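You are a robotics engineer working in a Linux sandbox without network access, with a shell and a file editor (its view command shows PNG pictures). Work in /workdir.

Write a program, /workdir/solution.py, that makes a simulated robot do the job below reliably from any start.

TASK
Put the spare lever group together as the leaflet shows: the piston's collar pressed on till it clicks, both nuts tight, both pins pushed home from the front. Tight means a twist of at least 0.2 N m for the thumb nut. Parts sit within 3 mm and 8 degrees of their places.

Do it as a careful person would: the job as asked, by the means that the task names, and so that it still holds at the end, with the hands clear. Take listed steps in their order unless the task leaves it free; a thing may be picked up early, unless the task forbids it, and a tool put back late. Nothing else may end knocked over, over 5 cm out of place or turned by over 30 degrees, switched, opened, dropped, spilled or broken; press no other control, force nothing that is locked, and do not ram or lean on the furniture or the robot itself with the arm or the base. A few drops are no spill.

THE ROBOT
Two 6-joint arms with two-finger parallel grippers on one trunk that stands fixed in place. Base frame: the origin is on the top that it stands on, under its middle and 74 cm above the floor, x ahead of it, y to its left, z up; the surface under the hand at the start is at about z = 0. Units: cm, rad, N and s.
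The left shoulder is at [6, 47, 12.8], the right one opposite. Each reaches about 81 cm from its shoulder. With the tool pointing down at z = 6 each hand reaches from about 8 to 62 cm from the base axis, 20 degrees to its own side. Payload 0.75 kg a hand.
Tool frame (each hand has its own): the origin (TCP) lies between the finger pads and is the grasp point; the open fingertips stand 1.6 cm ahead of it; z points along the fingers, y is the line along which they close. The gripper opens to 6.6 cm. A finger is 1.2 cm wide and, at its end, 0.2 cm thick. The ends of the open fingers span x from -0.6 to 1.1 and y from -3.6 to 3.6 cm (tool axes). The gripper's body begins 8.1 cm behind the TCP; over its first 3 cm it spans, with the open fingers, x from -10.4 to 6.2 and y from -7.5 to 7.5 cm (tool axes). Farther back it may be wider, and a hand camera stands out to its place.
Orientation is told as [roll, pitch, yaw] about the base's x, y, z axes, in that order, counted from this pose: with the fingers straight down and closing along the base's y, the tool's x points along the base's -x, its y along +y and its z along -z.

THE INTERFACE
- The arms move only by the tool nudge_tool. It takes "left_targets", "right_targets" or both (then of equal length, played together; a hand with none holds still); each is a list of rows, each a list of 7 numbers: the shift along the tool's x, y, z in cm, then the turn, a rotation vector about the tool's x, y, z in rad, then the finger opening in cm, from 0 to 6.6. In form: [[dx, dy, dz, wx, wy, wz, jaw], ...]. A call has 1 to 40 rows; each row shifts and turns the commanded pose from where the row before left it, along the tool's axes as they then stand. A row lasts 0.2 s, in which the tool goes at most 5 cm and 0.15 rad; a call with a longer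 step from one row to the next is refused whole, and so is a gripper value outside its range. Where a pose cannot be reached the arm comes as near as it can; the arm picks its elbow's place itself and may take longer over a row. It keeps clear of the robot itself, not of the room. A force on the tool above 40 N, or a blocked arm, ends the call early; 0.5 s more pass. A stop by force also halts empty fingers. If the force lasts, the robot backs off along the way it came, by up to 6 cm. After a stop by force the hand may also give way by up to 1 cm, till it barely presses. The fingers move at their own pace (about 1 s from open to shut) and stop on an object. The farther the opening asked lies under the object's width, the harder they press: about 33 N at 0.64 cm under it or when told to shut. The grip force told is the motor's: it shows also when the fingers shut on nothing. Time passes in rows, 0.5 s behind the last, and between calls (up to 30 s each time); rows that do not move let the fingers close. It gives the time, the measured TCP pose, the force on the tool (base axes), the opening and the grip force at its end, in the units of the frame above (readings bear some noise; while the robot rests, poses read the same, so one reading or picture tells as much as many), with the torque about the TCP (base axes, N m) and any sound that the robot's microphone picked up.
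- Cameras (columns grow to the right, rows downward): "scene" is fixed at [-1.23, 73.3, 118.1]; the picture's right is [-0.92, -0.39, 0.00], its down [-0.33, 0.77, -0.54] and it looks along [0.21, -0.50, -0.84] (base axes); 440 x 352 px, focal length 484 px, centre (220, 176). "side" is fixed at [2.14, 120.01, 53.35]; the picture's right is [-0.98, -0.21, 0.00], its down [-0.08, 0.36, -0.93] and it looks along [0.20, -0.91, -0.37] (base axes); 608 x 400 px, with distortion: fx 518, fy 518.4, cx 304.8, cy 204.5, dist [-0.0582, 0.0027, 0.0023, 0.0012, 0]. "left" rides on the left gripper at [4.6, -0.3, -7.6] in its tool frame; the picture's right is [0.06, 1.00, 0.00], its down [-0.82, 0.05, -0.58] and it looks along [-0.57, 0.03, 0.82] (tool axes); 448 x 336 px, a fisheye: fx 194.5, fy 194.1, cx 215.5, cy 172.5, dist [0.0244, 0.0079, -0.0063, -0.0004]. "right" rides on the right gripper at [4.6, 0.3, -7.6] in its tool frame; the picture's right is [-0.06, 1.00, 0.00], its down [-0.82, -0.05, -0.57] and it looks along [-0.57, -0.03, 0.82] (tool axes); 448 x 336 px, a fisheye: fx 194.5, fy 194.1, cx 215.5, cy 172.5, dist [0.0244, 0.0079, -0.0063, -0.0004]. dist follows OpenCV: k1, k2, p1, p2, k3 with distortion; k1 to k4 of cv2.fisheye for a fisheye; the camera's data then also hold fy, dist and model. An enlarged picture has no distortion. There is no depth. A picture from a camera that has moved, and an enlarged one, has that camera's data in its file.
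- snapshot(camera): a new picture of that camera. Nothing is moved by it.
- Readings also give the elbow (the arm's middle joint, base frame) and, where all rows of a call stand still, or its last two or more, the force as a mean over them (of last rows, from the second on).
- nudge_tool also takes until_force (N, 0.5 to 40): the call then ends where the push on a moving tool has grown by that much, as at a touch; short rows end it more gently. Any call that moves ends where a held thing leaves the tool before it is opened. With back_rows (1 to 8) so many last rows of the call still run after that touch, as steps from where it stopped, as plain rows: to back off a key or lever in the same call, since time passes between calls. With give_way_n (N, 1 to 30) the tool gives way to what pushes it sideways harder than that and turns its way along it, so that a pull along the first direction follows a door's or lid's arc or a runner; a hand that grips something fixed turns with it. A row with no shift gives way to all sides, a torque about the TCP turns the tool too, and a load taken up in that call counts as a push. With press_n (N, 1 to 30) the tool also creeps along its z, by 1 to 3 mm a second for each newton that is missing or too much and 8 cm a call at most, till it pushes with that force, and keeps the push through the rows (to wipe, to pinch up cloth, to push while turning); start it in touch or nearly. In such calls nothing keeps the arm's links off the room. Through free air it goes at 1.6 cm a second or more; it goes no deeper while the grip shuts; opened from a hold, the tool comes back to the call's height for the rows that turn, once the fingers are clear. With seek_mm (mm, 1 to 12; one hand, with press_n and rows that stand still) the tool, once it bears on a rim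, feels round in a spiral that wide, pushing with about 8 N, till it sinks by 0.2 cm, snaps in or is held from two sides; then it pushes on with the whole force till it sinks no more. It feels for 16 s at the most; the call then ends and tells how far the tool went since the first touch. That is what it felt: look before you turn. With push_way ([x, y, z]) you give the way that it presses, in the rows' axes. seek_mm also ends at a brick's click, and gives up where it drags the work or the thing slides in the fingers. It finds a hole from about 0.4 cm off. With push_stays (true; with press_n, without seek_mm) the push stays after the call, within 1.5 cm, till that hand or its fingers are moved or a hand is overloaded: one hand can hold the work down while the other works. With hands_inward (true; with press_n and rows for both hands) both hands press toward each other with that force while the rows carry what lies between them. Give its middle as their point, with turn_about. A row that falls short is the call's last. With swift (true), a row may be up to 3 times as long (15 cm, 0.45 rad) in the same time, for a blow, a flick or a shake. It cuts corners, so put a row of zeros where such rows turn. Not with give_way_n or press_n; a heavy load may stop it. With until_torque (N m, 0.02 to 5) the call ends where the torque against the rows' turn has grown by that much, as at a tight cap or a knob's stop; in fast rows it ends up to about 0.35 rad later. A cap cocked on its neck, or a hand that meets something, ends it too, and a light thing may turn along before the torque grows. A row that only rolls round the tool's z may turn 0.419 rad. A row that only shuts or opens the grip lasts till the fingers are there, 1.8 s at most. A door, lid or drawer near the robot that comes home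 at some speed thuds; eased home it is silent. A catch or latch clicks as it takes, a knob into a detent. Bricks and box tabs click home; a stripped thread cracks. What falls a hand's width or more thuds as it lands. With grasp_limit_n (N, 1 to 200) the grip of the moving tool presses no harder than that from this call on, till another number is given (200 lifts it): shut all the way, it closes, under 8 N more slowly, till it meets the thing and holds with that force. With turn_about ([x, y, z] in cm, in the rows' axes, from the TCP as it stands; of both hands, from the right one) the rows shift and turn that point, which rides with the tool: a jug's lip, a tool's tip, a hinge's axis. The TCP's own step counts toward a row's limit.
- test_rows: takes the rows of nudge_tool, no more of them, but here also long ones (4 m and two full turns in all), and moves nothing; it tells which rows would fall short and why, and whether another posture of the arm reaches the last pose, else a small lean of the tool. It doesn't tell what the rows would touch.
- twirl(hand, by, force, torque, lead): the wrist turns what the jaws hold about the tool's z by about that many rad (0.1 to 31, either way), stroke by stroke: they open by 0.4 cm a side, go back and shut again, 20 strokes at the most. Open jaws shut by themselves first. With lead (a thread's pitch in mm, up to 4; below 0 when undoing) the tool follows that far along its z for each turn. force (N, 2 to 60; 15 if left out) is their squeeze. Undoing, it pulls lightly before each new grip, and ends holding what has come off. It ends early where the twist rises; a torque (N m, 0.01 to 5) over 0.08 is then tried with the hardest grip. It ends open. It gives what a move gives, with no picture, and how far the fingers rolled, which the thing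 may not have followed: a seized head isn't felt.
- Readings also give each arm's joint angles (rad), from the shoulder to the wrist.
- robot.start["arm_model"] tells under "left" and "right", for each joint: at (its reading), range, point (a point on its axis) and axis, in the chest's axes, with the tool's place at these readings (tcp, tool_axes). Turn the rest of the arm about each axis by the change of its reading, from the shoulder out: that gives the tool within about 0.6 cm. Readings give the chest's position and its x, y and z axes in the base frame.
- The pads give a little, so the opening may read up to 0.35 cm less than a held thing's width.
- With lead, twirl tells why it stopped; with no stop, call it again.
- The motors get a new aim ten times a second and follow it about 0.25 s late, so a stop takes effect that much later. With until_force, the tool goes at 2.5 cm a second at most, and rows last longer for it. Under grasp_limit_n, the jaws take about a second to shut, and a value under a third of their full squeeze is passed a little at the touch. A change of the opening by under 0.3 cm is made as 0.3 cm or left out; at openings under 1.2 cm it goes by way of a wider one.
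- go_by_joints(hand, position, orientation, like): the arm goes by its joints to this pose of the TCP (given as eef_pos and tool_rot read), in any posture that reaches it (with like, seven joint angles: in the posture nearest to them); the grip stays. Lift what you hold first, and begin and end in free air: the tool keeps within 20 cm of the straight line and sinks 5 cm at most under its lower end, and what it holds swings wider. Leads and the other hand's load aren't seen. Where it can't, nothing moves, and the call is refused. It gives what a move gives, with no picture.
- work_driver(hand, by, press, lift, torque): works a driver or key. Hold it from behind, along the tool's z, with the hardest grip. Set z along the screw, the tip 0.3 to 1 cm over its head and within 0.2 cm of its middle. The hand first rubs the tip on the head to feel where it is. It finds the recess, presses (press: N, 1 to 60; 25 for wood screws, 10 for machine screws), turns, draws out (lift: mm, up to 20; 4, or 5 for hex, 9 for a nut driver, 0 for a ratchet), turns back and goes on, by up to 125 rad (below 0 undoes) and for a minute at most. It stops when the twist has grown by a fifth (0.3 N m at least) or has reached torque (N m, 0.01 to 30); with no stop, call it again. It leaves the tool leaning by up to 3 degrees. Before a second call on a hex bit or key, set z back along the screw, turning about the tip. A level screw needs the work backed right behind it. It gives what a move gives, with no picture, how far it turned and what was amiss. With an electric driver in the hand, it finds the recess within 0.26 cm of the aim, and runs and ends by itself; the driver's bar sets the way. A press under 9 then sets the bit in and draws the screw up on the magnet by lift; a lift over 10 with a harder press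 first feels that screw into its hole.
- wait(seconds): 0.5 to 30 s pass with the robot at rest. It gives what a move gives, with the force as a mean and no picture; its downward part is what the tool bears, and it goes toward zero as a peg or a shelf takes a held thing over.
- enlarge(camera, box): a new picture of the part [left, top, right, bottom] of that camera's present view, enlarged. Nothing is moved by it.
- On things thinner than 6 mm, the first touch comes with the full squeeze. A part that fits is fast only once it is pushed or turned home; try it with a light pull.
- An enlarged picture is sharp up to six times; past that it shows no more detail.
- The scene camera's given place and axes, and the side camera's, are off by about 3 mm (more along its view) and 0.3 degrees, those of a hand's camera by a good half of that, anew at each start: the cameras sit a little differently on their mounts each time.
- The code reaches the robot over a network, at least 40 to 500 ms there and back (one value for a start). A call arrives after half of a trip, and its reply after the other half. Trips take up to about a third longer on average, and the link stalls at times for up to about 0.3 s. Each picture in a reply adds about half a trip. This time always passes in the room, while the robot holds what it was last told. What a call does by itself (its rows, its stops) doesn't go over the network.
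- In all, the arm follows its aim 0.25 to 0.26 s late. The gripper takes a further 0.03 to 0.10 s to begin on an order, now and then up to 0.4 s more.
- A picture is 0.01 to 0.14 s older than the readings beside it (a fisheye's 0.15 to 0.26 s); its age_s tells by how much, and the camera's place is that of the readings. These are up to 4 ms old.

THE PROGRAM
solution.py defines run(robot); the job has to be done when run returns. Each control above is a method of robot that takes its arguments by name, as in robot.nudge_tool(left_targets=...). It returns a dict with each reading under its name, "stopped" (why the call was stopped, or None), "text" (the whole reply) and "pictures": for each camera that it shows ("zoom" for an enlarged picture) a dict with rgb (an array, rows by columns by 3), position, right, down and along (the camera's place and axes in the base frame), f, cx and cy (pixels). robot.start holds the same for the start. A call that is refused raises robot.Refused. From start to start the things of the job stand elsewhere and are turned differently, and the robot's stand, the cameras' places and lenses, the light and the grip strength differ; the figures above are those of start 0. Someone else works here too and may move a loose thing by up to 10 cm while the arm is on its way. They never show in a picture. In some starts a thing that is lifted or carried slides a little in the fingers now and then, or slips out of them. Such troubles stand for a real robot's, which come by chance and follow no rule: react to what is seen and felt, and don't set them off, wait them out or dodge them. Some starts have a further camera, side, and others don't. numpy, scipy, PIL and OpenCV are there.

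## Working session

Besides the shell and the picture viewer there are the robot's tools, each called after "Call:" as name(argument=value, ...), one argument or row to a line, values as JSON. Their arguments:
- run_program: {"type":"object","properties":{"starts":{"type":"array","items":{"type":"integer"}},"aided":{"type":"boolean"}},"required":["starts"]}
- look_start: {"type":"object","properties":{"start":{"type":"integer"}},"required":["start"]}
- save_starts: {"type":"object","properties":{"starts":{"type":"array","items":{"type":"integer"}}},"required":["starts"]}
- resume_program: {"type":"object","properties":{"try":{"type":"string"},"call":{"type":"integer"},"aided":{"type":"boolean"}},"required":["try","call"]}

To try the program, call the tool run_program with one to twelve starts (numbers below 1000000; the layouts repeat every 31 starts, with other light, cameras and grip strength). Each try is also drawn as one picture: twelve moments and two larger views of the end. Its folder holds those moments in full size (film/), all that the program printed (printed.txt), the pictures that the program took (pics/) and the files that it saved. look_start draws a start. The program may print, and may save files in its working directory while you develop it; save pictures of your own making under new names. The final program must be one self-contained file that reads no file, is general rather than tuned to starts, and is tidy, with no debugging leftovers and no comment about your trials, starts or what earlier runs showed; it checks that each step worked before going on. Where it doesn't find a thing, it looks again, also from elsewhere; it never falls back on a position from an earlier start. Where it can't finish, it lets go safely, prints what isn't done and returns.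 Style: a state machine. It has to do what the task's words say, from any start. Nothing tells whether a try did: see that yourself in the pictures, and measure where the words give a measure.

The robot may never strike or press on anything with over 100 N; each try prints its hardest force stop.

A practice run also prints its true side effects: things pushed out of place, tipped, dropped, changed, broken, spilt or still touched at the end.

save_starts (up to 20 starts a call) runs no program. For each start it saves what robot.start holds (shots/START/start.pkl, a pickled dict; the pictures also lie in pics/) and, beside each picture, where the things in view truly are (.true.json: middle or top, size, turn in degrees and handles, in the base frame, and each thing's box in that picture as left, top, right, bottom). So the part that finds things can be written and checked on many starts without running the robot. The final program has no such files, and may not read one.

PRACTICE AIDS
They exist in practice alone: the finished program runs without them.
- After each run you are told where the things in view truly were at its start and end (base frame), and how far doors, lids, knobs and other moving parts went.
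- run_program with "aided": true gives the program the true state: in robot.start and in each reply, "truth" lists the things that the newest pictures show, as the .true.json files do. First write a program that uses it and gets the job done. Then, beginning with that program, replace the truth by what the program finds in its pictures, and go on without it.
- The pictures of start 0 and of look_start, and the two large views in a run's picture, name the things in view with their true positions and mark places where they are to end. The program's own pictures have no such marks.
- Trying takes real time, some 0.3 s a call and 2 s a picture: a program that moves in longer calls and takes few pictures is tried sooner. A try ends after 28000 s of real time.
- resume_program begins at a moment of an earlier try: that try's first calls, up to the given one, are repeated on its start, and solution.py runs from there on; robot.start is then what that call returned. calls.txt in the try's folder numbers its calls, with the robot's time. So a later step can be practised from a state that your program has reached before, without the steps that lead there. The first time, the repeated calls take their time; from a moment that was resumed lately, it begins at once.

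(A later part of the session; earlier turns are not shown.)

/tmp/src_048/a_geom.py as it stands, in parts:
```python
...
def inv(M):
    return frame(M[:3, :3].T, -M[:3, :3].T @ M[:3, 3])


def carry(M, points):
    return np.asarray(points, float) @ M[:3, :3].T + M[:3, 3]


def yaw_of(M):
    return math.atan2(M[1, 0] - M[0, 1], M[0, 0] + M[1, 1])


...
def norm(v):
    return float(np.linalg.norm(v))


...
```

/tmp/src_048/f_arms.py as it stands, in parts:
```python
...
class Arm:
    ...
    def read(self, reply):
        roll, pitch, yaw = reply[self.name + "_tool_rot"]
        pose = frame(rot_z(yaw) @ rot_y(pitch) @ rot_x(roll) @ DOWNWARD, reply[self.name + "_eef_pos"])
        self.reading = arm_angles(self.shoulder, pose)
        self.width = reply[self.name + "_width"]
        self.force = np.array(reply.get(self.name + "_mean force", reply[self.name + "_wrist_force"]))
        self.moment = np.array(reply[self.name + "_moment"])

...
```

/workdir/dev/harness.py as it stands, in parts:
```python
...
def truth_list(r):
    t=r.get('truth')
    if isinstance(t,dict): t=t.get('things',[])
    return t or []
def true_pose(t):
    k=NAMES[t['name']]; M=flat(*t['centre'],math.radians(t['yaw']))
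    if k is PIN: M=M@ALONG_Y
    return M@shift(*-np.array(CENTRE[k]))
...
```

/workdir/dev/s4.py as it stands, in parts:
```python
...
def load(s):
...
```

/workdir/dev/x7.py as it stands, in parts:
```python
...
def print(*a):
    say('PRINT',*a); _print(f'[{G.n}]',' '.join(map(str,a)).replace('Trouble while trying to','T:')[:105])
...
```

View /workdir/runs/058_start130/film.png

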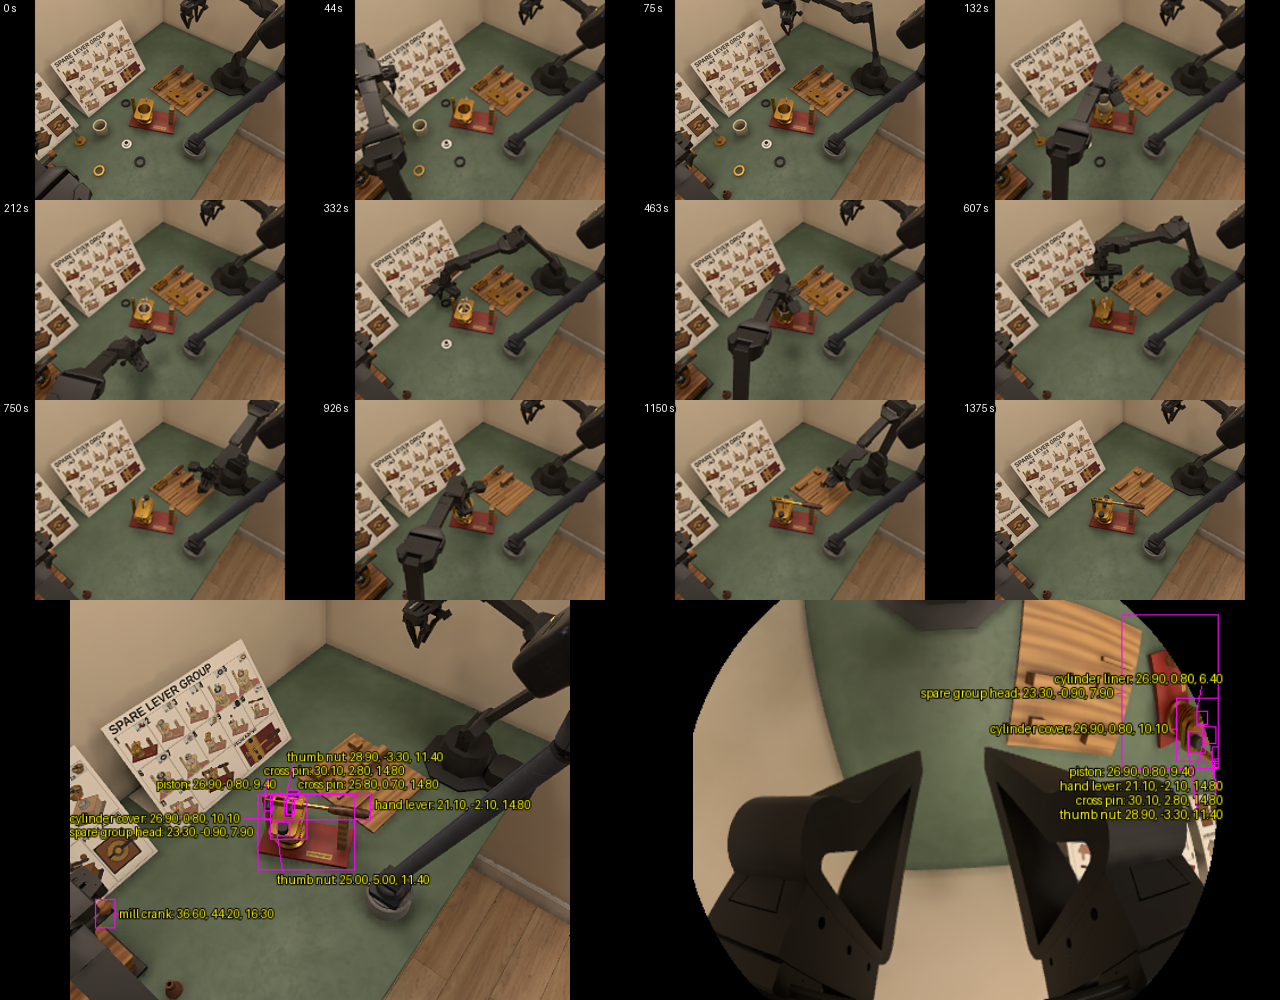

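```bash
cd /workdir; sed -n 1412,1432p runs/058_start130/log.txt | cut -c1-200; echo ...;  sed -n 1484,1587p runs/058_start130/log.txt | grep -av "settled\|    . nudge" | cut -c1-190; grep -n "LEVER = \|POST_X\|PIVOT_Z" src/c_parts.py; sed -n '/^HEAD/,/^BOARD/p' src/c_parts.py | head -70
```

```text
 676 1110.9     see group head OK score 0.72 n 160 chi 1.8 off [ 0.07 -0.01 -0.02] [-0.   0.1  0. ] sd 0.06 err [0.68 0.2  0.05] tilt 0.2/0 yaw -154.2/-154.0 cpu 0.1
 676 1110.9     see piston NONE
 677 1112.4   . nudge r 2  pos [25.86 -0.46 18.52] F [ 4.5 12.5  0.6] M [-0.08  0.01 -0.02] w 1.62 32.8  
 677 1112.4     settled across 0.02 along 0.08 turn 0.4 band [0.7  1.02 1.02 0.57 1.21 0.8 ]
 677 1112.4   ease(right,_,1.20,_)
 678 1114.1    . nudge r 6  pos [25.87 -0.46 17.48] F [1.2 1.8 1.8] M [-0.12 -0.02 -0.02] w 1.62 32.7  
 678 1114.1    -> 0.03
 678 1114.1   ease(right,_,0.90,_)
 679 1115.3    . nudge r 3  pos [25.83 -0.47 16.86] F [1.1 2.4 1.9] M [-0.14 -0.06 -0.04] w 1.62 32.6  
 680 1116.5    . nudge r 3  pos [25.85 -0.44 16.45] F [2.  3.1 4.8] M [-0.23  0.29 -0.02] w 1.62 33.1  
 680 1116.5    -> 0.11
 680 1116.5  let_go(right,_,_)
 681 1117.3   . nudge r 1  pos [25.87 -0.45 16.39] F [ 0.2  2.2 -1.4] M [ 0.04 -0.07 -0.02] w 1.62 32.5  
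 682 1119.0   . nudge r 3 {'grasp_limit_n': 200} pos [25.87 -0.43 16.39] F [ 0.3 -0.6 -1.2] M [ 0.16 -0.02  0.06] w 3.1 0.0  
 682 1119.0   withdraw(right,_)
 683 1121.0    . nudge r 7  pos [25.93 -0.56 21.36] F [ -4.  -10.9  -5.6] M [ 0.16 -0.05  0.02] w 3.1 0.0  
 683 1121.0  STATE check | put the lever on | real 942 cpu 76
 684 1121.0    see group head OK score 0.81 n 168 chi 0.5 off [ 0.02  0.03 -0.01] [-0.   0.1  0.1] sd 0.07 err [0.68 0.18 0.05] tilt 0.2/0 yaw -154.2/-154.0 cpu 0.2
 684 1121.0    see lever OK score 0.72 n 447 chi 0.9 off [-0.04 -0.04 -0.03] [ 0.4 -0.6 -0.7] sd 0.26 err [0.62 0.18 0.08] tilt 1.0/0 yaw -154.2/-154.0 cpu 0.4
 684 1121.0  CHECKPOINT 16 684
 684 1121.0  STATE fetch | put a pin in | real 944 cpu 76
...
 712 1157.8  STATE fit | put a pin in | real 966 cpu 79
 712 1157.8  bring(right,_,_)
 712 1157.8   approach(right,_)
 712 1157.8    park(left)
 712 1157.8    travel(right,_,_)
 713 1164.1     check_table(right)
 716 1165.2     see pin OK score 0.56 n 119 chi 2.4 off [-0.03 -0.03  0.07] [-0.6  0.2 -0.5] sd 0.07 err [0.64 0.21 0.12] tilt 88.9/93 yaw -4.5/-151.0 cpu 0.1
 716 1165.2     see lever OK score 0.72 n 419 chi 2.2 off [ 0.05  0.   -0.01] [-0.1 -0.2  0.6] sd 0.15 err [0.59 0.15 0.08] tilt 0.7/0 yaw -154.4/-154.0 cpu 0.4
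 716 1165.2     see group head OK score 0.74 n 56 chi 0.6 off [ 0.03 -0.04  0.  ] [ 0.1  0.1 -0. ] sd 0.07 err [0.64 0.15 0.05] tilt 0.2/0 yaw -154.5/-154.0 cpu 0.1
 717 1167.3   . nudge r 4  pos [28.24  7.95 16.07] F [-0.8  1.6  3.2] M [-0.1   0.05 -0.14] w 1.24 32.7  
 718 1167.3     see pin OK score 0.56 n 117 chi 1.1 off [-0.01 -0.01  0.07] [-0.6  0.   0. ] sd 0.08 err [0.69 0.3  0.11] tilt 89.7/92 yaw -4.7/-153.0 cpu 0.1
 718 1167.3     see lever OK score 0.69 n 466 chi 18.8 off [-0.12  0.1  -0.07] [-0.  -0.4  0.2] sd 0.04 err [0.56 0.19 0.12] tilt 0.5/0 yaw -154.5/-154.0 cpu 0.3
 718 1167.3     see group head OK score 0.70 n 67 chi 3.4 off [-0.08 -0.    0.01] [ 0.  0. -0.] sd 0.06 err [0.62 0.2  0.05] tilt 0.2/0 yaw -154.6/-154.0 cpu 0.1
 719 1169.2   . nudge r 3  pos [28.47  7.25 16.05] F [-0.8 -6.7 -1.5] M [-0.02 -0.05  0.17] w 1.24 33.2  
 720 1170.1   . nudge r 2  pos [28.57  7.42 15.99] F [-0.8  0.9 -0.5] M [-0.04 -0.06 -0.14] w 1.24 32.7  
 721 1171.1   . nudge r 2  pos [28.58  7.39 15.96] F [0.2 9.9 1. ] M [ 0.01  0.01 -0.04] w 1.24 32.8  
 722 1172.1   . nudge r 2  pos [28.58  7.38 15.95] F [ 0.7  8.9 -0.4] M [-0.01  0.04 -0.05] w 1.24 33.1  
 723 1173.0   . nudge r 2  pos [28.68  7.22 16.14] F [-0.1  6.4  0.1] M [-0.06 -0.03 -0.1 ] w 1.24 32.7  
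 723 1173.0   ease(right,_,1.20,_)
 726 1176.4    -> 0.24
 726 1176.4   ease(right,_,0.90,_)
 727 1177.6    -> 2.03
 727 1177.6   ease(right,_,1.20,_)
 731 1183.1    -> 0.20
 732 1183.1     see pin OK score 0.62 n 119 chi 2.1 off [ 0.01 -0.03  0.16] [-1.6 -0.1  0.7] sd 0.13 err [ 0.85  0.29 -0.07] tilt 91.4/90 yaw -5.6/-155.0 cpu 0.1
 732 1183.1     see lever OK score 0.73 n 472 chi 4.1 off [ 0.07  0.1  -0.17] [-0.2 -0.   0. ] sd 0.11 err [0.6  0.24 0.09] tilt 0.5/0 yaw -154.4/-154.0 cpu 0.5
 732 1183.1     see group head OK score 0.68 n 65 chi 5.4 off [-0.08 -0.03  0.08] [ 0. -0.  0.] sd 0.06 err [0.51 0.16 0.05] tilt 0.2/0 yaw -154.5/-154.0 cpu 0.1
 733 1185.1   . nudge r 3  pos [28.44  7.03 16.25] F [ 1.7 15.9 -1. ] M [0.08 0.13 0.11] w 1.24 32.9  
 734 1186.1   . nudge r 2  pos [28.38  7.   16.2 ] F [ 0.8  2.6 -0.3] M [ 0.01 -0.02  0.06] w 1.24 33.1  
 734 1186.1   ease(right,_,1.20,_)
 737 1189.4    -> 0.17
 737 1189.4   ease(right,_,0.90,_)
 738 1190.8    -> 1.93
 738 1190.8   ease(right,_,1.20,_)
 742 1196.3    -> 0.16
 743 1196.3     see pin OK score 0.63 n 94 chi 0.3 off [-0.01 -0.01  0.03] [-1.3  0.1 -0.2] sd 0.14 err [ 0.79  0.22 -0.11] tilt 90.7/88 yaw -4.1/-152.0 cpu 0.1
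 743 1196.3     see lever OK score 0.71 n 468 chi 11.2 off [ 0.17  0.06 -0.3 ] [ 0.3 -0.2  0.2] sd 0.11 err [0.63 0.21 0.09] tilt 0.5/0 yaw -154.7/-155.0 cpu 0.5
 743 1196.3     see group head OK score 0.50 n 73 chi 26.9 off [-0.17  0.03  0.17] [-0.1  0.1 -0.1] sd 0.06 err [0.3  0.08 0.05] tilt 0.2/0 yaw -154.7/-154.0 cpu 0.2
 744 1198.4   . nudge r 3  pos [28.06  6.86 16.32] F [ 0.7 15.3 -1.5] M [0.09 0.14 0.17] w 1.24 33.1  
 745 1199.4   . nudge r 2  pos [28.01  7.06 16.23] F [-0.6  4.7 -0.6] M [-0.11 -0.1  -0.12] w 1.24 33.5  
 745 1199.4   ease(right,_,1.20,_)
 748 1202.7    -> 0.16
 748 1202.7   ease(right,_,0.90,_)
 749 1204.1    -> 1.92
 749 1204.1   ease(right,_,1.20,_)
 753 1209.8    -> 0.31
 754 1209.8     see pin OK score 0.67 n 91 chi 0.6 off [-0.   -0.    0.05] [-1.5  0.1 -0.4] sd 0.14 err [ 0.76  0.22 -0.18] tilt 90.2/89 yaw -2.8/-151.0 cpu 0.1
 754 1209.8     see lever OK score 0.71 n 458 chi 2.8 off [ 0.12 -0.04 -0.07] [-0.   0.  -0.1] sd 0.11 err [0.69 0.15 0.08] tilt 0.5/0 yaw -154.6/-154.0 cpu 0.4
 754 1209.8     see group head OK score 0.47 n 71 chi 19.3 off [-0.13  0.03  0.14] [-0.1  0.  -0.1] sd 0.06 err [0.29 0.04 0.05] tilt 0.2/0 yaw -154.5/-154.0 cpu 0.2
 755 1211.9   . nudge r 3  pos [28.01  6.74 16.32] F [ 0.2  8.4 -2.3] M [ 0.06 -0.06  0.1 ] w 1.24 32.5  
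 756 1212.8   . nudge r 2  pos [28.05  6.81 16.36] F [-0.2 -0.2 -3.3] M [-0.07 -0.08 -0.14] w 1.24 33.1  
 757 1213.8   . nudge r 2  pos [28.02  6.85 16.3 ] F [ 0.5 10.4  0.1] M [-0.07  0.06 -0.17] w 1.24 33.1  
 758 1214.9   . nudge r 2  pos [28.02  6.85 16.31] F [-0.1 -2.2 -1.2] M [-0.07  0.07 -0.12] w 1.24 33.4  
 759 1215.9   . nudge r 2  pos [28.06  6.9  16.42] F [ 1.4  8.6 -0.4] M [-0.02  0.07 -0.17] w 1.24 33.1  
 759 1215.9   ease(right,_,1.20,_)
 762 1219.2    -> 0.17
 762 1219.2   ease(right,_,0.90,_)
 764 1221.9    -> 0.04
 764 1221.9  let_go(right,_,_)
 765 1222.7   . nudge r 1  pos [29.    4.45 16.33] F [-0.7  0.7 -2.5] M [0.06 0.14 0.15] w 1.24 33.3  
 766 1224.1   . nudge r 3 {'grasp_limit_n': 200} pos [29.14  4.37 16.46] F [ 0.2 -5.6 -2.9] M [0.07 0.02 0.17] w 2.73 0.1  
 766 1224.1   withdraw(right,_)
 767 1226.0  STATE check | put a pin in | real 1025 cpu 84
 768 1226.0    see lever REJECTED score 0.66 n 521 chi 53.8 off [ 0.17  0.04 -0.3 ] [0.4 0.1 0.2] sd 0.06 err [0.91 0.27 0.07] tilt 0.5/0 yaw -154.5/-155.0 cpu 0.4
 768 1226.0    see pin OK score 0.81 n 77 chi 18.0 off [0.37 0.59 0.11] [-0.2  0.8 -2.6] sd 0.26 err [ 0.94  0.21 -0.06] tilt 87.9/95 yaw -3.6/-146.0 cpu 0.2
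 768 1226.0  CHECKPOINT 17 768
 768 1226.0  STATE fetch | put a pin in | real 1027 cpu 84
86:POST_X, STUD_Y, LIP_Z, STUD_TOP, PIVOT_Z, ROD_TOP = -4.8, 4.6, 9.62, 11.52, 14.8, 15.8
109:    pivots = (0.0, POST_X)
124:     Lathe([(0.795, 1.2), (0.795, 14.0), (0, 14.0)], shift(POST_X), mute=(0,)),
125:     *tongue(POST_X, PIVOT_Z),
130:     column(0.8, 1.2, 14.0, at=shift(POST_X)), block(POST_X - 0.68, POST_X + 0.68, -0.4, 0.4, 14.0, ROD_TOP),
160:LEVER = Kind(
HEAD = Kind(
    "group head",
    [box(-6.56, 14.58, -5.35, 5.35, 0, 1.2),
     box(4.8, 10.86, -4.31, -2.9, 1.1, 1.22, draw="t"),
     Lathe([(3.9, 1.2), (3.9, 2.24), (3.4, 2.74), (3.4, 8.12)], mute=(0, 2, 3), walls=()),
     prism(outline(-3.5, 3.5, -5.8, 5.8, 1.58), 8.12, 9.12, holes=[((0, 0, 0), (0, 0, 1), 2.865)]),
     Lathe([(2.855, 9.12), (2.745, 9.01), (2.745, 3.0)], mute=(2,), walls=()),
     *(Lathe([(0.38, 9.12), (0.38, STUD_TOP - 0.08), (0.3, STUD_TOP), (0, STUD_TOP)], shift(0, y))
       for y in (STUD_Y, -STUD_Y)),
     Lathe([(0.795, 1.2), (0.795, 14.0), (0, 14.0)], shift(POST_X), mute=(0,)),
     *tongue(POST_X, PIVOT_Z),
     box(11.55, 13.51, -1.27, 1.27, 1.2, 13.58)],
    [block(-6.56, 14.58, -5.35, 5.35, 0, 1.2), column(3.9, 1.2, 8.12, 2.745),
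     block(-3.5, 3.5, -5.8, 5.8, 8.12, 9.12, 1.58, 2.745),
     column(0.38, 9.12, STUD_TOP, at=shift(0, STUD_Y)), column(0.38, 9.12, STUD_TOP, at=shift(0, -STUD_Y)),
     column(0.8, 1.2, 14.0, at=shift(POST_X)), block(POST_X - 0.68, POST_X + 0.68, -0.4, 0.4, 14.0, ROD_TOP),
     block(11.55, 13.51, -1.27, 1.27, 1.2, 13.58)], 1)
BOARD_BLOCKS = [(-11.5, 11.5, -13, 13, 0, 0.8), (1, 10, 0, 2.03, 0.8, 4.82), (-9.52, -2.56, 7.34, 10.71, 0.8, 3.03),
```

```bash
cd /workdir; cat dev/off.py; cat > dev/lev.py <<'E'
"""lever and pin in the head's frame, call by call: lev.py run first last"""
exec(open('/workdir/dev/off.py').read())
run,a,b=sys.argv[1],int(sys.argv[2]),int(sys.argv[3]); T={}; last=None
for n,name,k,r in pickle.load(open(f'/workdir/runs/{run}/calls.pkl','rb')):
    L=truth_list(r)
    for nm in {t['name'] for t in L}: T[nm]=[t for t in L if t['name']==nm]
    if a<=n<=b and L and 'spare group head' in T:
        M=true_pose(T['spare group head'][0]); H=inv(M)
        pins=[carry(H,t['centre']) for t in T.get('cross pin',[])]
        s=' '.join([f"head {M[:2,3]} {math.degrees(yaw_of(M)):.0f}",f"lever {carry(H,T['hand lever'][0]['centre'])-(5.42,0,14.8)}"]+[f"pin {p-(0,-.39,14.8)}" for p in pins if p[2]>10])
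        if s!=last: print(n,s)
        last=s
E
python3 dev/lev.py 058_start130 683 812; sed -n 86,116p src/c_parts.py; sed -n 156,200p src/c_parts.py
```

```text
"""Offline planning on saved starts."""
import sys,glob,json,pickle,time
src=''.join(open(f).read()+'\n\n' for f in sorted(glob.glob('/workdir/src/*.py')))
DEV={'draw':0}
exec(compile(src,'src','exec')); exec(open('/workdir/dev/harness.py').read())
G.log=open('/tmp/off.log','w')
class Fake:
    def __init__(s,i): s.start=pickle.load(open(f'/workdir/shots/{i}/start.pkl','rb'))
def truths(i):
    return list({(t['name'],tuple(t['centre'])):t for f in glob.glob(f'/workdir/shots/{i}/pics/*.true.json') for t in json.load(open(f))['things']}.values())
def load_pic(path):
    d=json.load(open(path+'.json')); d['rgb']=np.array(Image.open(path+'.png').convert('RGB')); return d
683 head [26.9   0.85] -154 lever [0.06 0.06 0.  ]
713 head [26.9   0.85] -154 lever [0.06 0.06 0.  ] pin [-4.55 -3.23  3.5 ]
715 head [26.9   0.85] -154 lever [0.06 0.06 0.  ] pin [-4.68 -3.5   2.6 ]
717 head [26.9   0.85] -154 lever [0.06 0.06 0.  ] pin [-4.68 -3.5   0.  ]
719 head [26.9   0.85] -154 lever [0.06 0.06 0.  ] pin [-4.56 -2.78  0.  ]
720 head [26.9   0.85] -154 lever [0.06 0.06 0.  ] pin [-4.73 -2.92  0.  ]
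721 head [26.9   0.85] -154 lever [0.06 0.06 0.  ] pin [-4.69 -2.83 -0.1 ]
723 head [26.9   0.85] -154 lever [0.06 0.06 0.  ] pin [-4.74 -2.69  0.1 ]
724 head [26.9   0.85] -154 lever [0.19 0.11 0.  ] pin [-4.61 -1.98  0.  ]
725 head [26.9   0.85] -154 lever [0.28 0.06 0.  ] pin [-4.52 -2.02  0.  ]
727 head [26.9   0.85] -154 lever [0.28 0.06 0.  ] pin [-4.47 -1.93  0.  ]
728 head [26.9   0.85] -154 lever [0.28 0.06 0.  ] pin [-4.6  -2.42  0.1 ]
729 head [26.9   0.85] -154 lever [0.28 0.06 0.  ] pin [-4.77 -3.23  0.1 ]
730 head [26.9   0.85] -154 lever [0.28 0.06 0.  ] pin [-4.82 -3.32  0.3 ]
731 head [26.9   0.85] -154 lever [0.28 0.06 0.  ] pin [-4.64 -3.41  0.  ]
733 head [26.9   0.85] -154 lever [0.28 0.06 0.  ] pin [-4.47 -2.6   0.2 ]
734 head [26.9   0.85] -154 lever [0.28 0.06 0.  ] pin [-4.38 -2.64  0.1 ]
735 head [26.9   0.85] -154 lever [0.5  0.06 0.  ] pin [-4.29 -2.02  0.  ]
736 head [26.9   0.85] -154 lever [0.5  0.06 0.  ] pin [-4.25 -1.93  0.  ]
737 head [26.9   0.85] -154 lever [0.59 0.02 0.  ] pin [-4.16 -1.97  0.1 ]
738 head [26.9   0.85] -154 lever [0.59 0.02 0.  ] pin [-3.94 -1.97  0.2 ]
739 head [26.9   0.85] -154 lever [0.59 0.02 0.  ] pin [-4.29 -2.46  0.5 ]
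740 head [26.9   0.85] -154 lever [0.59 0.02 0.  ] pin [-4.51 -3.36  0.3 ]
741 head [26.9   0.85] -154 lever [0.59 0.02 0.  ] pin [-4.55 -3.45  0.2 ]
742 head [26.9   0.85] -154 lever [0.59 0.02 0.  ] pin [-4.46 -3.49  0.2 ]
744 head [26.9   0.85] -154 lever [0.59 0.02 0.  ] pin [-4.15 -2.64  0.2 ]
745 head [26.9   0.85] -154 lever [0.59 0.02 0.  ] pin [-4.15 -2.87  0.1 ]
746 head [26.9   0.85] -154 lever [0.59 0.02 0.  ] pin [-4.16 -1.97  0.1 ]
747 head [26.9   0.85] -154 lever [0.59 0.02 0.  ] pin [-4.07 -2.02  0.1 ]
749 head [26.9   0.85] -154 lever [ 0.68 -0.02  0.  ] pin [-3.94 -1.97  0.1 ]
750 head [26.9   0.85] -154 lever [ 0.68 -0.02  0.  ] pin [-4.25 -2.37  0.1 ]
751 head [26.9   0.85] -154 lever [ 0.68 -0.02  0.  ] pin [-4.37 -3.32  0.1 ]
752 head [26.9   0.85] -154 lever [ 0.68 -0.02  0.  ] pin [-4.37 -3.32 -0.1 ]
753 head [26.9   0.85] -154 lever [ 0.68 -0.02  0.  ] pin [-4.37 -3.32  0.  ]
755 head [26.9   0.85] -154 lever [ 0.68 -0.02  0.  ] pin [-4.02 -2.6   0.2 ]
756 head [26.9   0.85] -154 lever [ 0.68 -0.02  0.  ] pin [-4.11 -2.55  0.3 ]
757 head [26.9   0.85] -154 lever [ 0.68 -0.02  0.  ] pin [-4.15 -2.64  0.2 ]
759 head [26.9   0.85] -154 lever [ 0.68 -0.02  0.  ] pin [-4.15 -2.64  0.3 ]
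760 head [26.9   0.85] -154 lever [0.59 0.02 0.  ] pin [-4.03 -1.93  0.2 ]
761 head [26.9   0.85] -154 lever [0.73 0.07 0.  ] pin [-3.94 -1.97  0.2 ]
763 head [26.9   0.85] -154 lever [ 0.91 -0.02  0.  ] pin [-3.81 -1.03  0.2 ]
764 head [26.9   0.85] -154 lever [ 0.91 -0.02  0.1 ] pin [-3.78 -0.04  0.2 ]
765 head [26.9   0.85] -154 lever [ 0.91 -0.02  0.1 ] pin [-3.87 -0.    0.2 ]
766 head [26.9   0.85] -154 lever [ 0.91 -0.02  0.  ] pin [-3.87 -0.    0.  ]
767 head [26.9   0.85] -154 lever [ 0.91 -0.02  0.  ] pin [-3.82 -0.58 -0.1 ]
796 head [26.9   0.85] -154 lever [ 0.91 -0.02  0.  ] pin [-3.82 -0.58 -0.1 ] pin [ 1.08 -3.08  3.5 ]
798 head [26.9   0.85] -154 lever [ 0.91 -0.02  0.  ] pin [-3.82 -0.58 -0.1 ] pin [ 0.64 -3.76  2.9 ]
800 head [26.9   0.85] -154 lever [ 0.91 -0.02  0.  ] pin [-3.82 -0.58 -0.1 ] pin [ 0.82 -3.85  0.1 ]
802 head [26.9   0.85] -154 lever [ 0.91 -0.02  0.  ] pin [-3.82 -0.58 -0.1 ] pin [ 0.95 -2.9  -0.2 ]
803 head [26.9   0.85] -154 lever [ 0.91 -0.02  0.  ] pin [-3.82 -0.58 -0.1 ] pin [ 0.99 -2.82  0.2 ]
804 head [26.9   0.85] -154 lever [0.95 0.07 0.  ] pin [-3.82 -0.58  0.  ] pin [ 0.94 -2.01  0.1 ]
805 head [26.9   0.85] -154 lever [1.04 0.02 0.  ] pin [-3.82 -0.58  0.  ] pin [ 0.97 -1.03  0.1 ]
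806 head [26.9   0.85] -154 lever [1.04 0.02 0.  ] pin [-3.77 -0.49 -0.1 ] pin [ 1.01 -0.04  0.1 ]
808 head [26.9   0.85] -154 lever [1.04 0.02 0.  ] pin [-3.77 -0.49 -0.1 ] pin [ 1.1  -0.09  0.  ]
POST_X, STUD_Y, LIP_Z, STUD_TOP, PIVOT_Z, ROD_TOP = -4.8, 4.6, 9.62, 11.52, 14.8, 15.8


def tongue(x, hole_z):
    """The flat end with a cross hole that the post and the piston rod have."""
    flats = outline(x - 0.68, x + 0.68, -0.4, 0.4)
    return [prism(flats, hole_z - 0.8, hole_z + 0.68, holes=[((x, 0, hole_z), (0, 1, 0), 0.435)]),
            prism(flats, hole_z + 0.68, hole_z + 1, top=outline(x - 0.5, x + 0.5, -0.22, 0.22), draw="ts"),
            bore(0.343, 0.08, -0.4, 0.4, shift(x, 0, hole_z) @ ALONG_Y)]


def ring(inner, outer, c, squash=0.0):
    """A ring with chamfers, squashed along its y by a share of its width."""
    return [Lathe([(inner, c), (inner, 0.8 - c), (inner + c, 0.8), (outer - c, 0.8), (outer, 0.8 - c), (outer, c),
                   (outer - c, 0), (inner + c, 0), (inner, c)], np.diag([1, 1 - squash, 1, 1]),
                  walls=(4,), mute=(6, 7, 8))]


def seal_body(width=4.8):
    return ring(1.45, 2.4, 0.08, max(0.0, 1 - (width + 0.05) / 4.8))


def cheek(y0, y1):
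    pivots = (0.0, POST_X)
    return [prism(outline(-6.0, 2.6, -0.8, 0.8, 0.27, 2), y0, y1, ALONG_Y,
                  holes=[((x, 0, 0), (0, 0, 1), 0.435) for x in pivots]),
            *(bore(0.344, 0.08, y0, y1, shift(x) @ ALONG_Y) for x in pivots)]


HEAD = Kind(
    "group head",
    [prism(outline(-2.9, 2.9, -5.8, 5.8, 1.39), 0, 1, holes=[((0, y, 0), (0, 0, 1), r + 0.125) for y, r in COVER_HOLES]),
     *(bore(r, 0.115, 0, 1, shift(0, y)) for y, r in COVER_HOLES)],
    [block(-2.9, 2.9, -5.8, 5.8, 0, 1, 1.39, 0.845)], 2, kg=0.54)
NUT = Kind("thumb nut", [Lathe([(0, 0), (1.28, 0), (1.25, 1.53), (0, 1.53)])], [column(1.3, 0, 1.6)], 0)
LEVER = Kind(
    "lever",
    [*cheek(0.44, 0.84), *cheek(-0.84, -0.44), box(-4.08, -3.52, -0.44, 0.44, -0.8, 0.8),
     box(0.73, 2.6, -0.44, 0.44, -0.8, 0.8), Lathe([(0.48, 2.6), (0.48, 8.02)], ALONG_X),
     Lathe([(0, 8.02), (0.77, 8.02), (1.08, 9.19), (1.08, 16.02), (0.68, 16.84), (0, 16.84)], ALONG_X, mute=(2, 3))],
    [block(-6.0, 2.6, -0.84, 0.84, -0.8, 0.8), column(0.48, 2.6, 8.02, at=ALONG_X),
     column(1.1, 8.02, 16.84, at=ALONG_X)], 1)
PIN = Kind(
    "pin",
    [Lathe([(0, -1.6), (0.61, -1.6), (0.69, -1.52), (0.69, 0), (0.3, 0)], mute=(2,)),
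     Lathe([(0.3, 0), (0.3, 2.2), (0.12, 2.5), (0, 2.5)], mute=(0, 1))],
    [column(0.69, -1.6, 0), column(0.3, 0, 2.5)], 0)

# Where the board keeps its parts.
ON_BOARD = [(COVER, shift(-6.54, -2.49, 1.8)), (LEVER, shift(-5.35, 9.03, 3.9)),
            (PIN, shift(2.97, -0.05, 3.37) @ ALONG_Y), (PIN, shift(8.0, -0.05, 3.37) @ ALONG_Y)]
BOARD_TOP = 0.8


def lying_on(low_rim, high_rim):
    """The pose in which a turned part lies on two of its rims, each given by its radius and its z."""
    R = rot_y(math.atan2(high_rim[1] - low_rim[1], high_rim[0] - low_rim[0])) @ rot_z(math.pi / 2)
    return frame(R, UP * (R[2] @ (0, low_rim[0], -low_rim[1])))


TIPPED = {LINER: lying_on((2.715, 0.15), (3.0, 6.1)), PISTON: lying_on((2.35, 0.78), (0.795, 10.93))}


def stands_up(pose):
    return pose[2, 2] > 0.9


def rest_of(kind):
    """How a part lies on a level top."""
    return {PIN: shift(z=0.69) @ ALONG_X, LEVER: shift(z=0.8) @ frame(rot_y(-0.02))}.get(kind, np.eye(4))


# ---------------------------------------------------------------- the hand, in the tool's frame

JAW_MAX = 6.6
PINCH = np.array([0.385, 0.0, 1.575])  # between the ends of the fingertips
```

```bash
cd /workdir; cat > dev/fin2.py <<'E'
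"""final truth in the head's frame, condensed; flags what is off"""
exec(open('/workdir/dev/off.py').read())
for f in sorted(sum((glob.glob(f'/workdir/runs/{a}*/calls.pkl') for a in sys.argv[1:]),[])):
    T={}
    for n,name,k,r in pickle.load(open(f,'rb')):
        L=truth_list(r)
        for nm in {t['name'] for t in L}:
            mine=[t for t in L if t['name']==nm]
            if len(mine)>=len(T.get(nm,[])): T[nm]=mine
    H=inv(true_pose(T['spare group head'][0]))
    lev=carry(H,T['hand lever'][0]['centre'])-(5.42,0,14.8)
    pins=sorted((carry(H,t['centre'])-(0,-.39,14.8) for t in T['cross pin']),key=lambda p:p[0])
    pins=[p-(x,0,0) for p,x in zip(pins,(-4.8,0))]
    log=open(f.replace('calls.pkl','log.txt'),errors='ignore').read()
    part=log[log.find('STATE fit | put a pin in'):]
    fails=len([1 for l in part.splitlines() if '    -> ' in l and 1.5<float(l.split('-> ')[1].split()[0] if l.split('-> ')[1][0] in '0123456789' else 0)<2.9])
    print(f.split('/')[3],'lever %.2f %.2f'%tuple(lev[:2]),'pins',*['%.2f %.2f'%tuple(p[:2]) for p in pins],'blocked',fails,'<<<' if max(norm(p) for p in [lev]+pins)>0.28 else '')
E
python3 dev/fin2.py 054 055 056 058 2>&1 | cut -c1-110
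```

```text
054_start62 lever -0.12 -0.08 pins -0.09 -0.07 -0.09 -0.08 blocked 0 
054_start65 lever 0.08 0.17 pins -0.01 -0.06 0.09 -0.04 blocked 0 
054_start66 lever 31.22 11.24 pins 42.87 2.65 42.96 1.80 blocked 0 <<<
054_start70 lever 0.07 -0.01 pins 0.09 -0.16 0.10 -0.10 blocked 1 
054_start74 lever 0.13 -0.03 pins 0.05 -0.01 0.13 -0.06 blocked 0 
054_start79 lever -0.02 -0.05 pins -0.02 -0.00 -0.02 -0.07 blocked 0 
054_start82 lever 31.67 14.53 pins 42.56 5.84 42.62 4.64 blocked 0 <<<
054_start86 lever 0.08 0.00 pins 0.10 -0.01 0.10 -0.01 blocked 0 
054_start88 lever 0.09 -0.02 pins 0.08 0.02 0.13 -0.09 blocked 0 
054_start89 lever 0.08 0.08 pins 0.11 -0.07 0.12 -0.01 blocked 0 
055_start100 lever -0.02 0.15 pins 0.01 -0.02 0.11 0.05 blocked 0 
055_start102 lever 0.09 0.04 pins 0.02 0.11 0.04 0.00 blocked 0 
055_start103 lever 0.08 0.00 pins -0.00 -0.01 0.10 -0.01 blocked 0 
055_start104 lever -0.02 0.07 pins 0.01 0.03 0.02 -0.02 blocked 2 
055_start106 lever 0.07 0.06 pins 0.04 -0.09 0.14 -0.16 blocked 0 
055_start107 lever 0.09 0.02 pins 0.07 -0.15 0.11 -0.14 blocked 0 
055_start118 lever -0.09 -0.05 pins -0.09 -0.01 0.02 -0.08 blocked 0 
055_start82 lever 0.06 0.12 pins -0.01 -0.04 0.06 -0.00 blocked 1 
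055_start94 lever 0.09 0.12 pins 0.08 0.07 0.08 0.07 blocked 0 
055_start95 lever 0.01 0.05 pins -0.02 -0.09 0.05 -0.13 blocked 0 
055_start98 lever 0.01 0.00 pins 0.08 -0.21 0.03 0.01 blocked 0 
055_start99 lever 0.06 0.06 pins 0.04 -0.01 0.02 -0.01 blocked 0 
056_start108 lever 0.08 0.05 pins 0.08 -0.11 0.08 -0.07 blocked 0 
056_start109 lever 0.08 0.10 pins 0.00 -0.01 0.10 -0.01 blocked 0 
056_start111 lever 0.08 0.10 pins 0.01 -0.02 0.02 0.01 blocked 2 
056_start112 lever 0.08 -0.03 pins 0.09 0.04 0.09 -0.04 blocked 3 
056_start114 lever 0.05 0.14 pins 0.04 -0.02 0.04 0.01 blocked 0 
056_start115 lever 0.01 -0.02 pins 0.00 0.06 0.00 -0.02 blocked 0 
056_start116 lever 0.09 0.04 pins 0.10 -0.10 0.13 -0.11 blocked 0 
056_start121 lever -0.02 0.05 pins -0.02 -0.00 0.08 0.03 blocked 0 
056_start122 lever -0.02 0.10 pins -0.00 0.09 0.10 -0.01 blocked 0 
056_start123 lever 0.08 0.17 pins 0.04 -0.04 0.07 0.03 blocked 0 
056_start124 lever -0.02 0.02 pins 0.00 0.04 0.01 0.02 blocked 0 
056_start128 lever -0.01 0.02 pins -0.03 -0.10 0.02 -0.04 blocked 0 
058_start127 lever 0.08 0.07 pins -0.01 -0.06 0.09 -0.04 blocked 0 
058_start130 lever 1.08 0.11 pins 1.07 0.05 1.05 0.05 blocked 3 <<<
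058_start132 lever 0.07 -0.01 pins 0.09 -0.16 0.10 -0.10 blocked 0 
058_start136 lever 0.04 -0.00 pins 0.05 -0.01 0.03 -0.03 blocked 0 
058_start138 lever 0.11 0.11 pins 0.08 -0.05 0.12 -0.04 blocked 0 
058_start141 lever -0.02 0.05 pins 0.08 -0.01 0.08 -0.07 blocked 0 
058_start146 lever 0.01 -0.02 pins -0.02 -0.04 0.00 -0.02 blocked 0 
058_start147 lever 0.09 0.04 pins 0.10 -0.10 0.13 -0.11 blocked 0 
058_start148 lever 0.08 0.00 pins 0.10 -0.01 0.10 -0.01 blocked 0 
058_start149 lever 0.01 -0.00 pins -0.00 -0.05 0.00 -0.05 blocked 0 
058_start150 lever 0.08 0.08 pins 0.08 0.02 0.12 0.01 blocked 0 
058_start151 lever 0.08 -0.02 pins 5.66 31.57 3.97 -12.33 blocked 0 <<<
```

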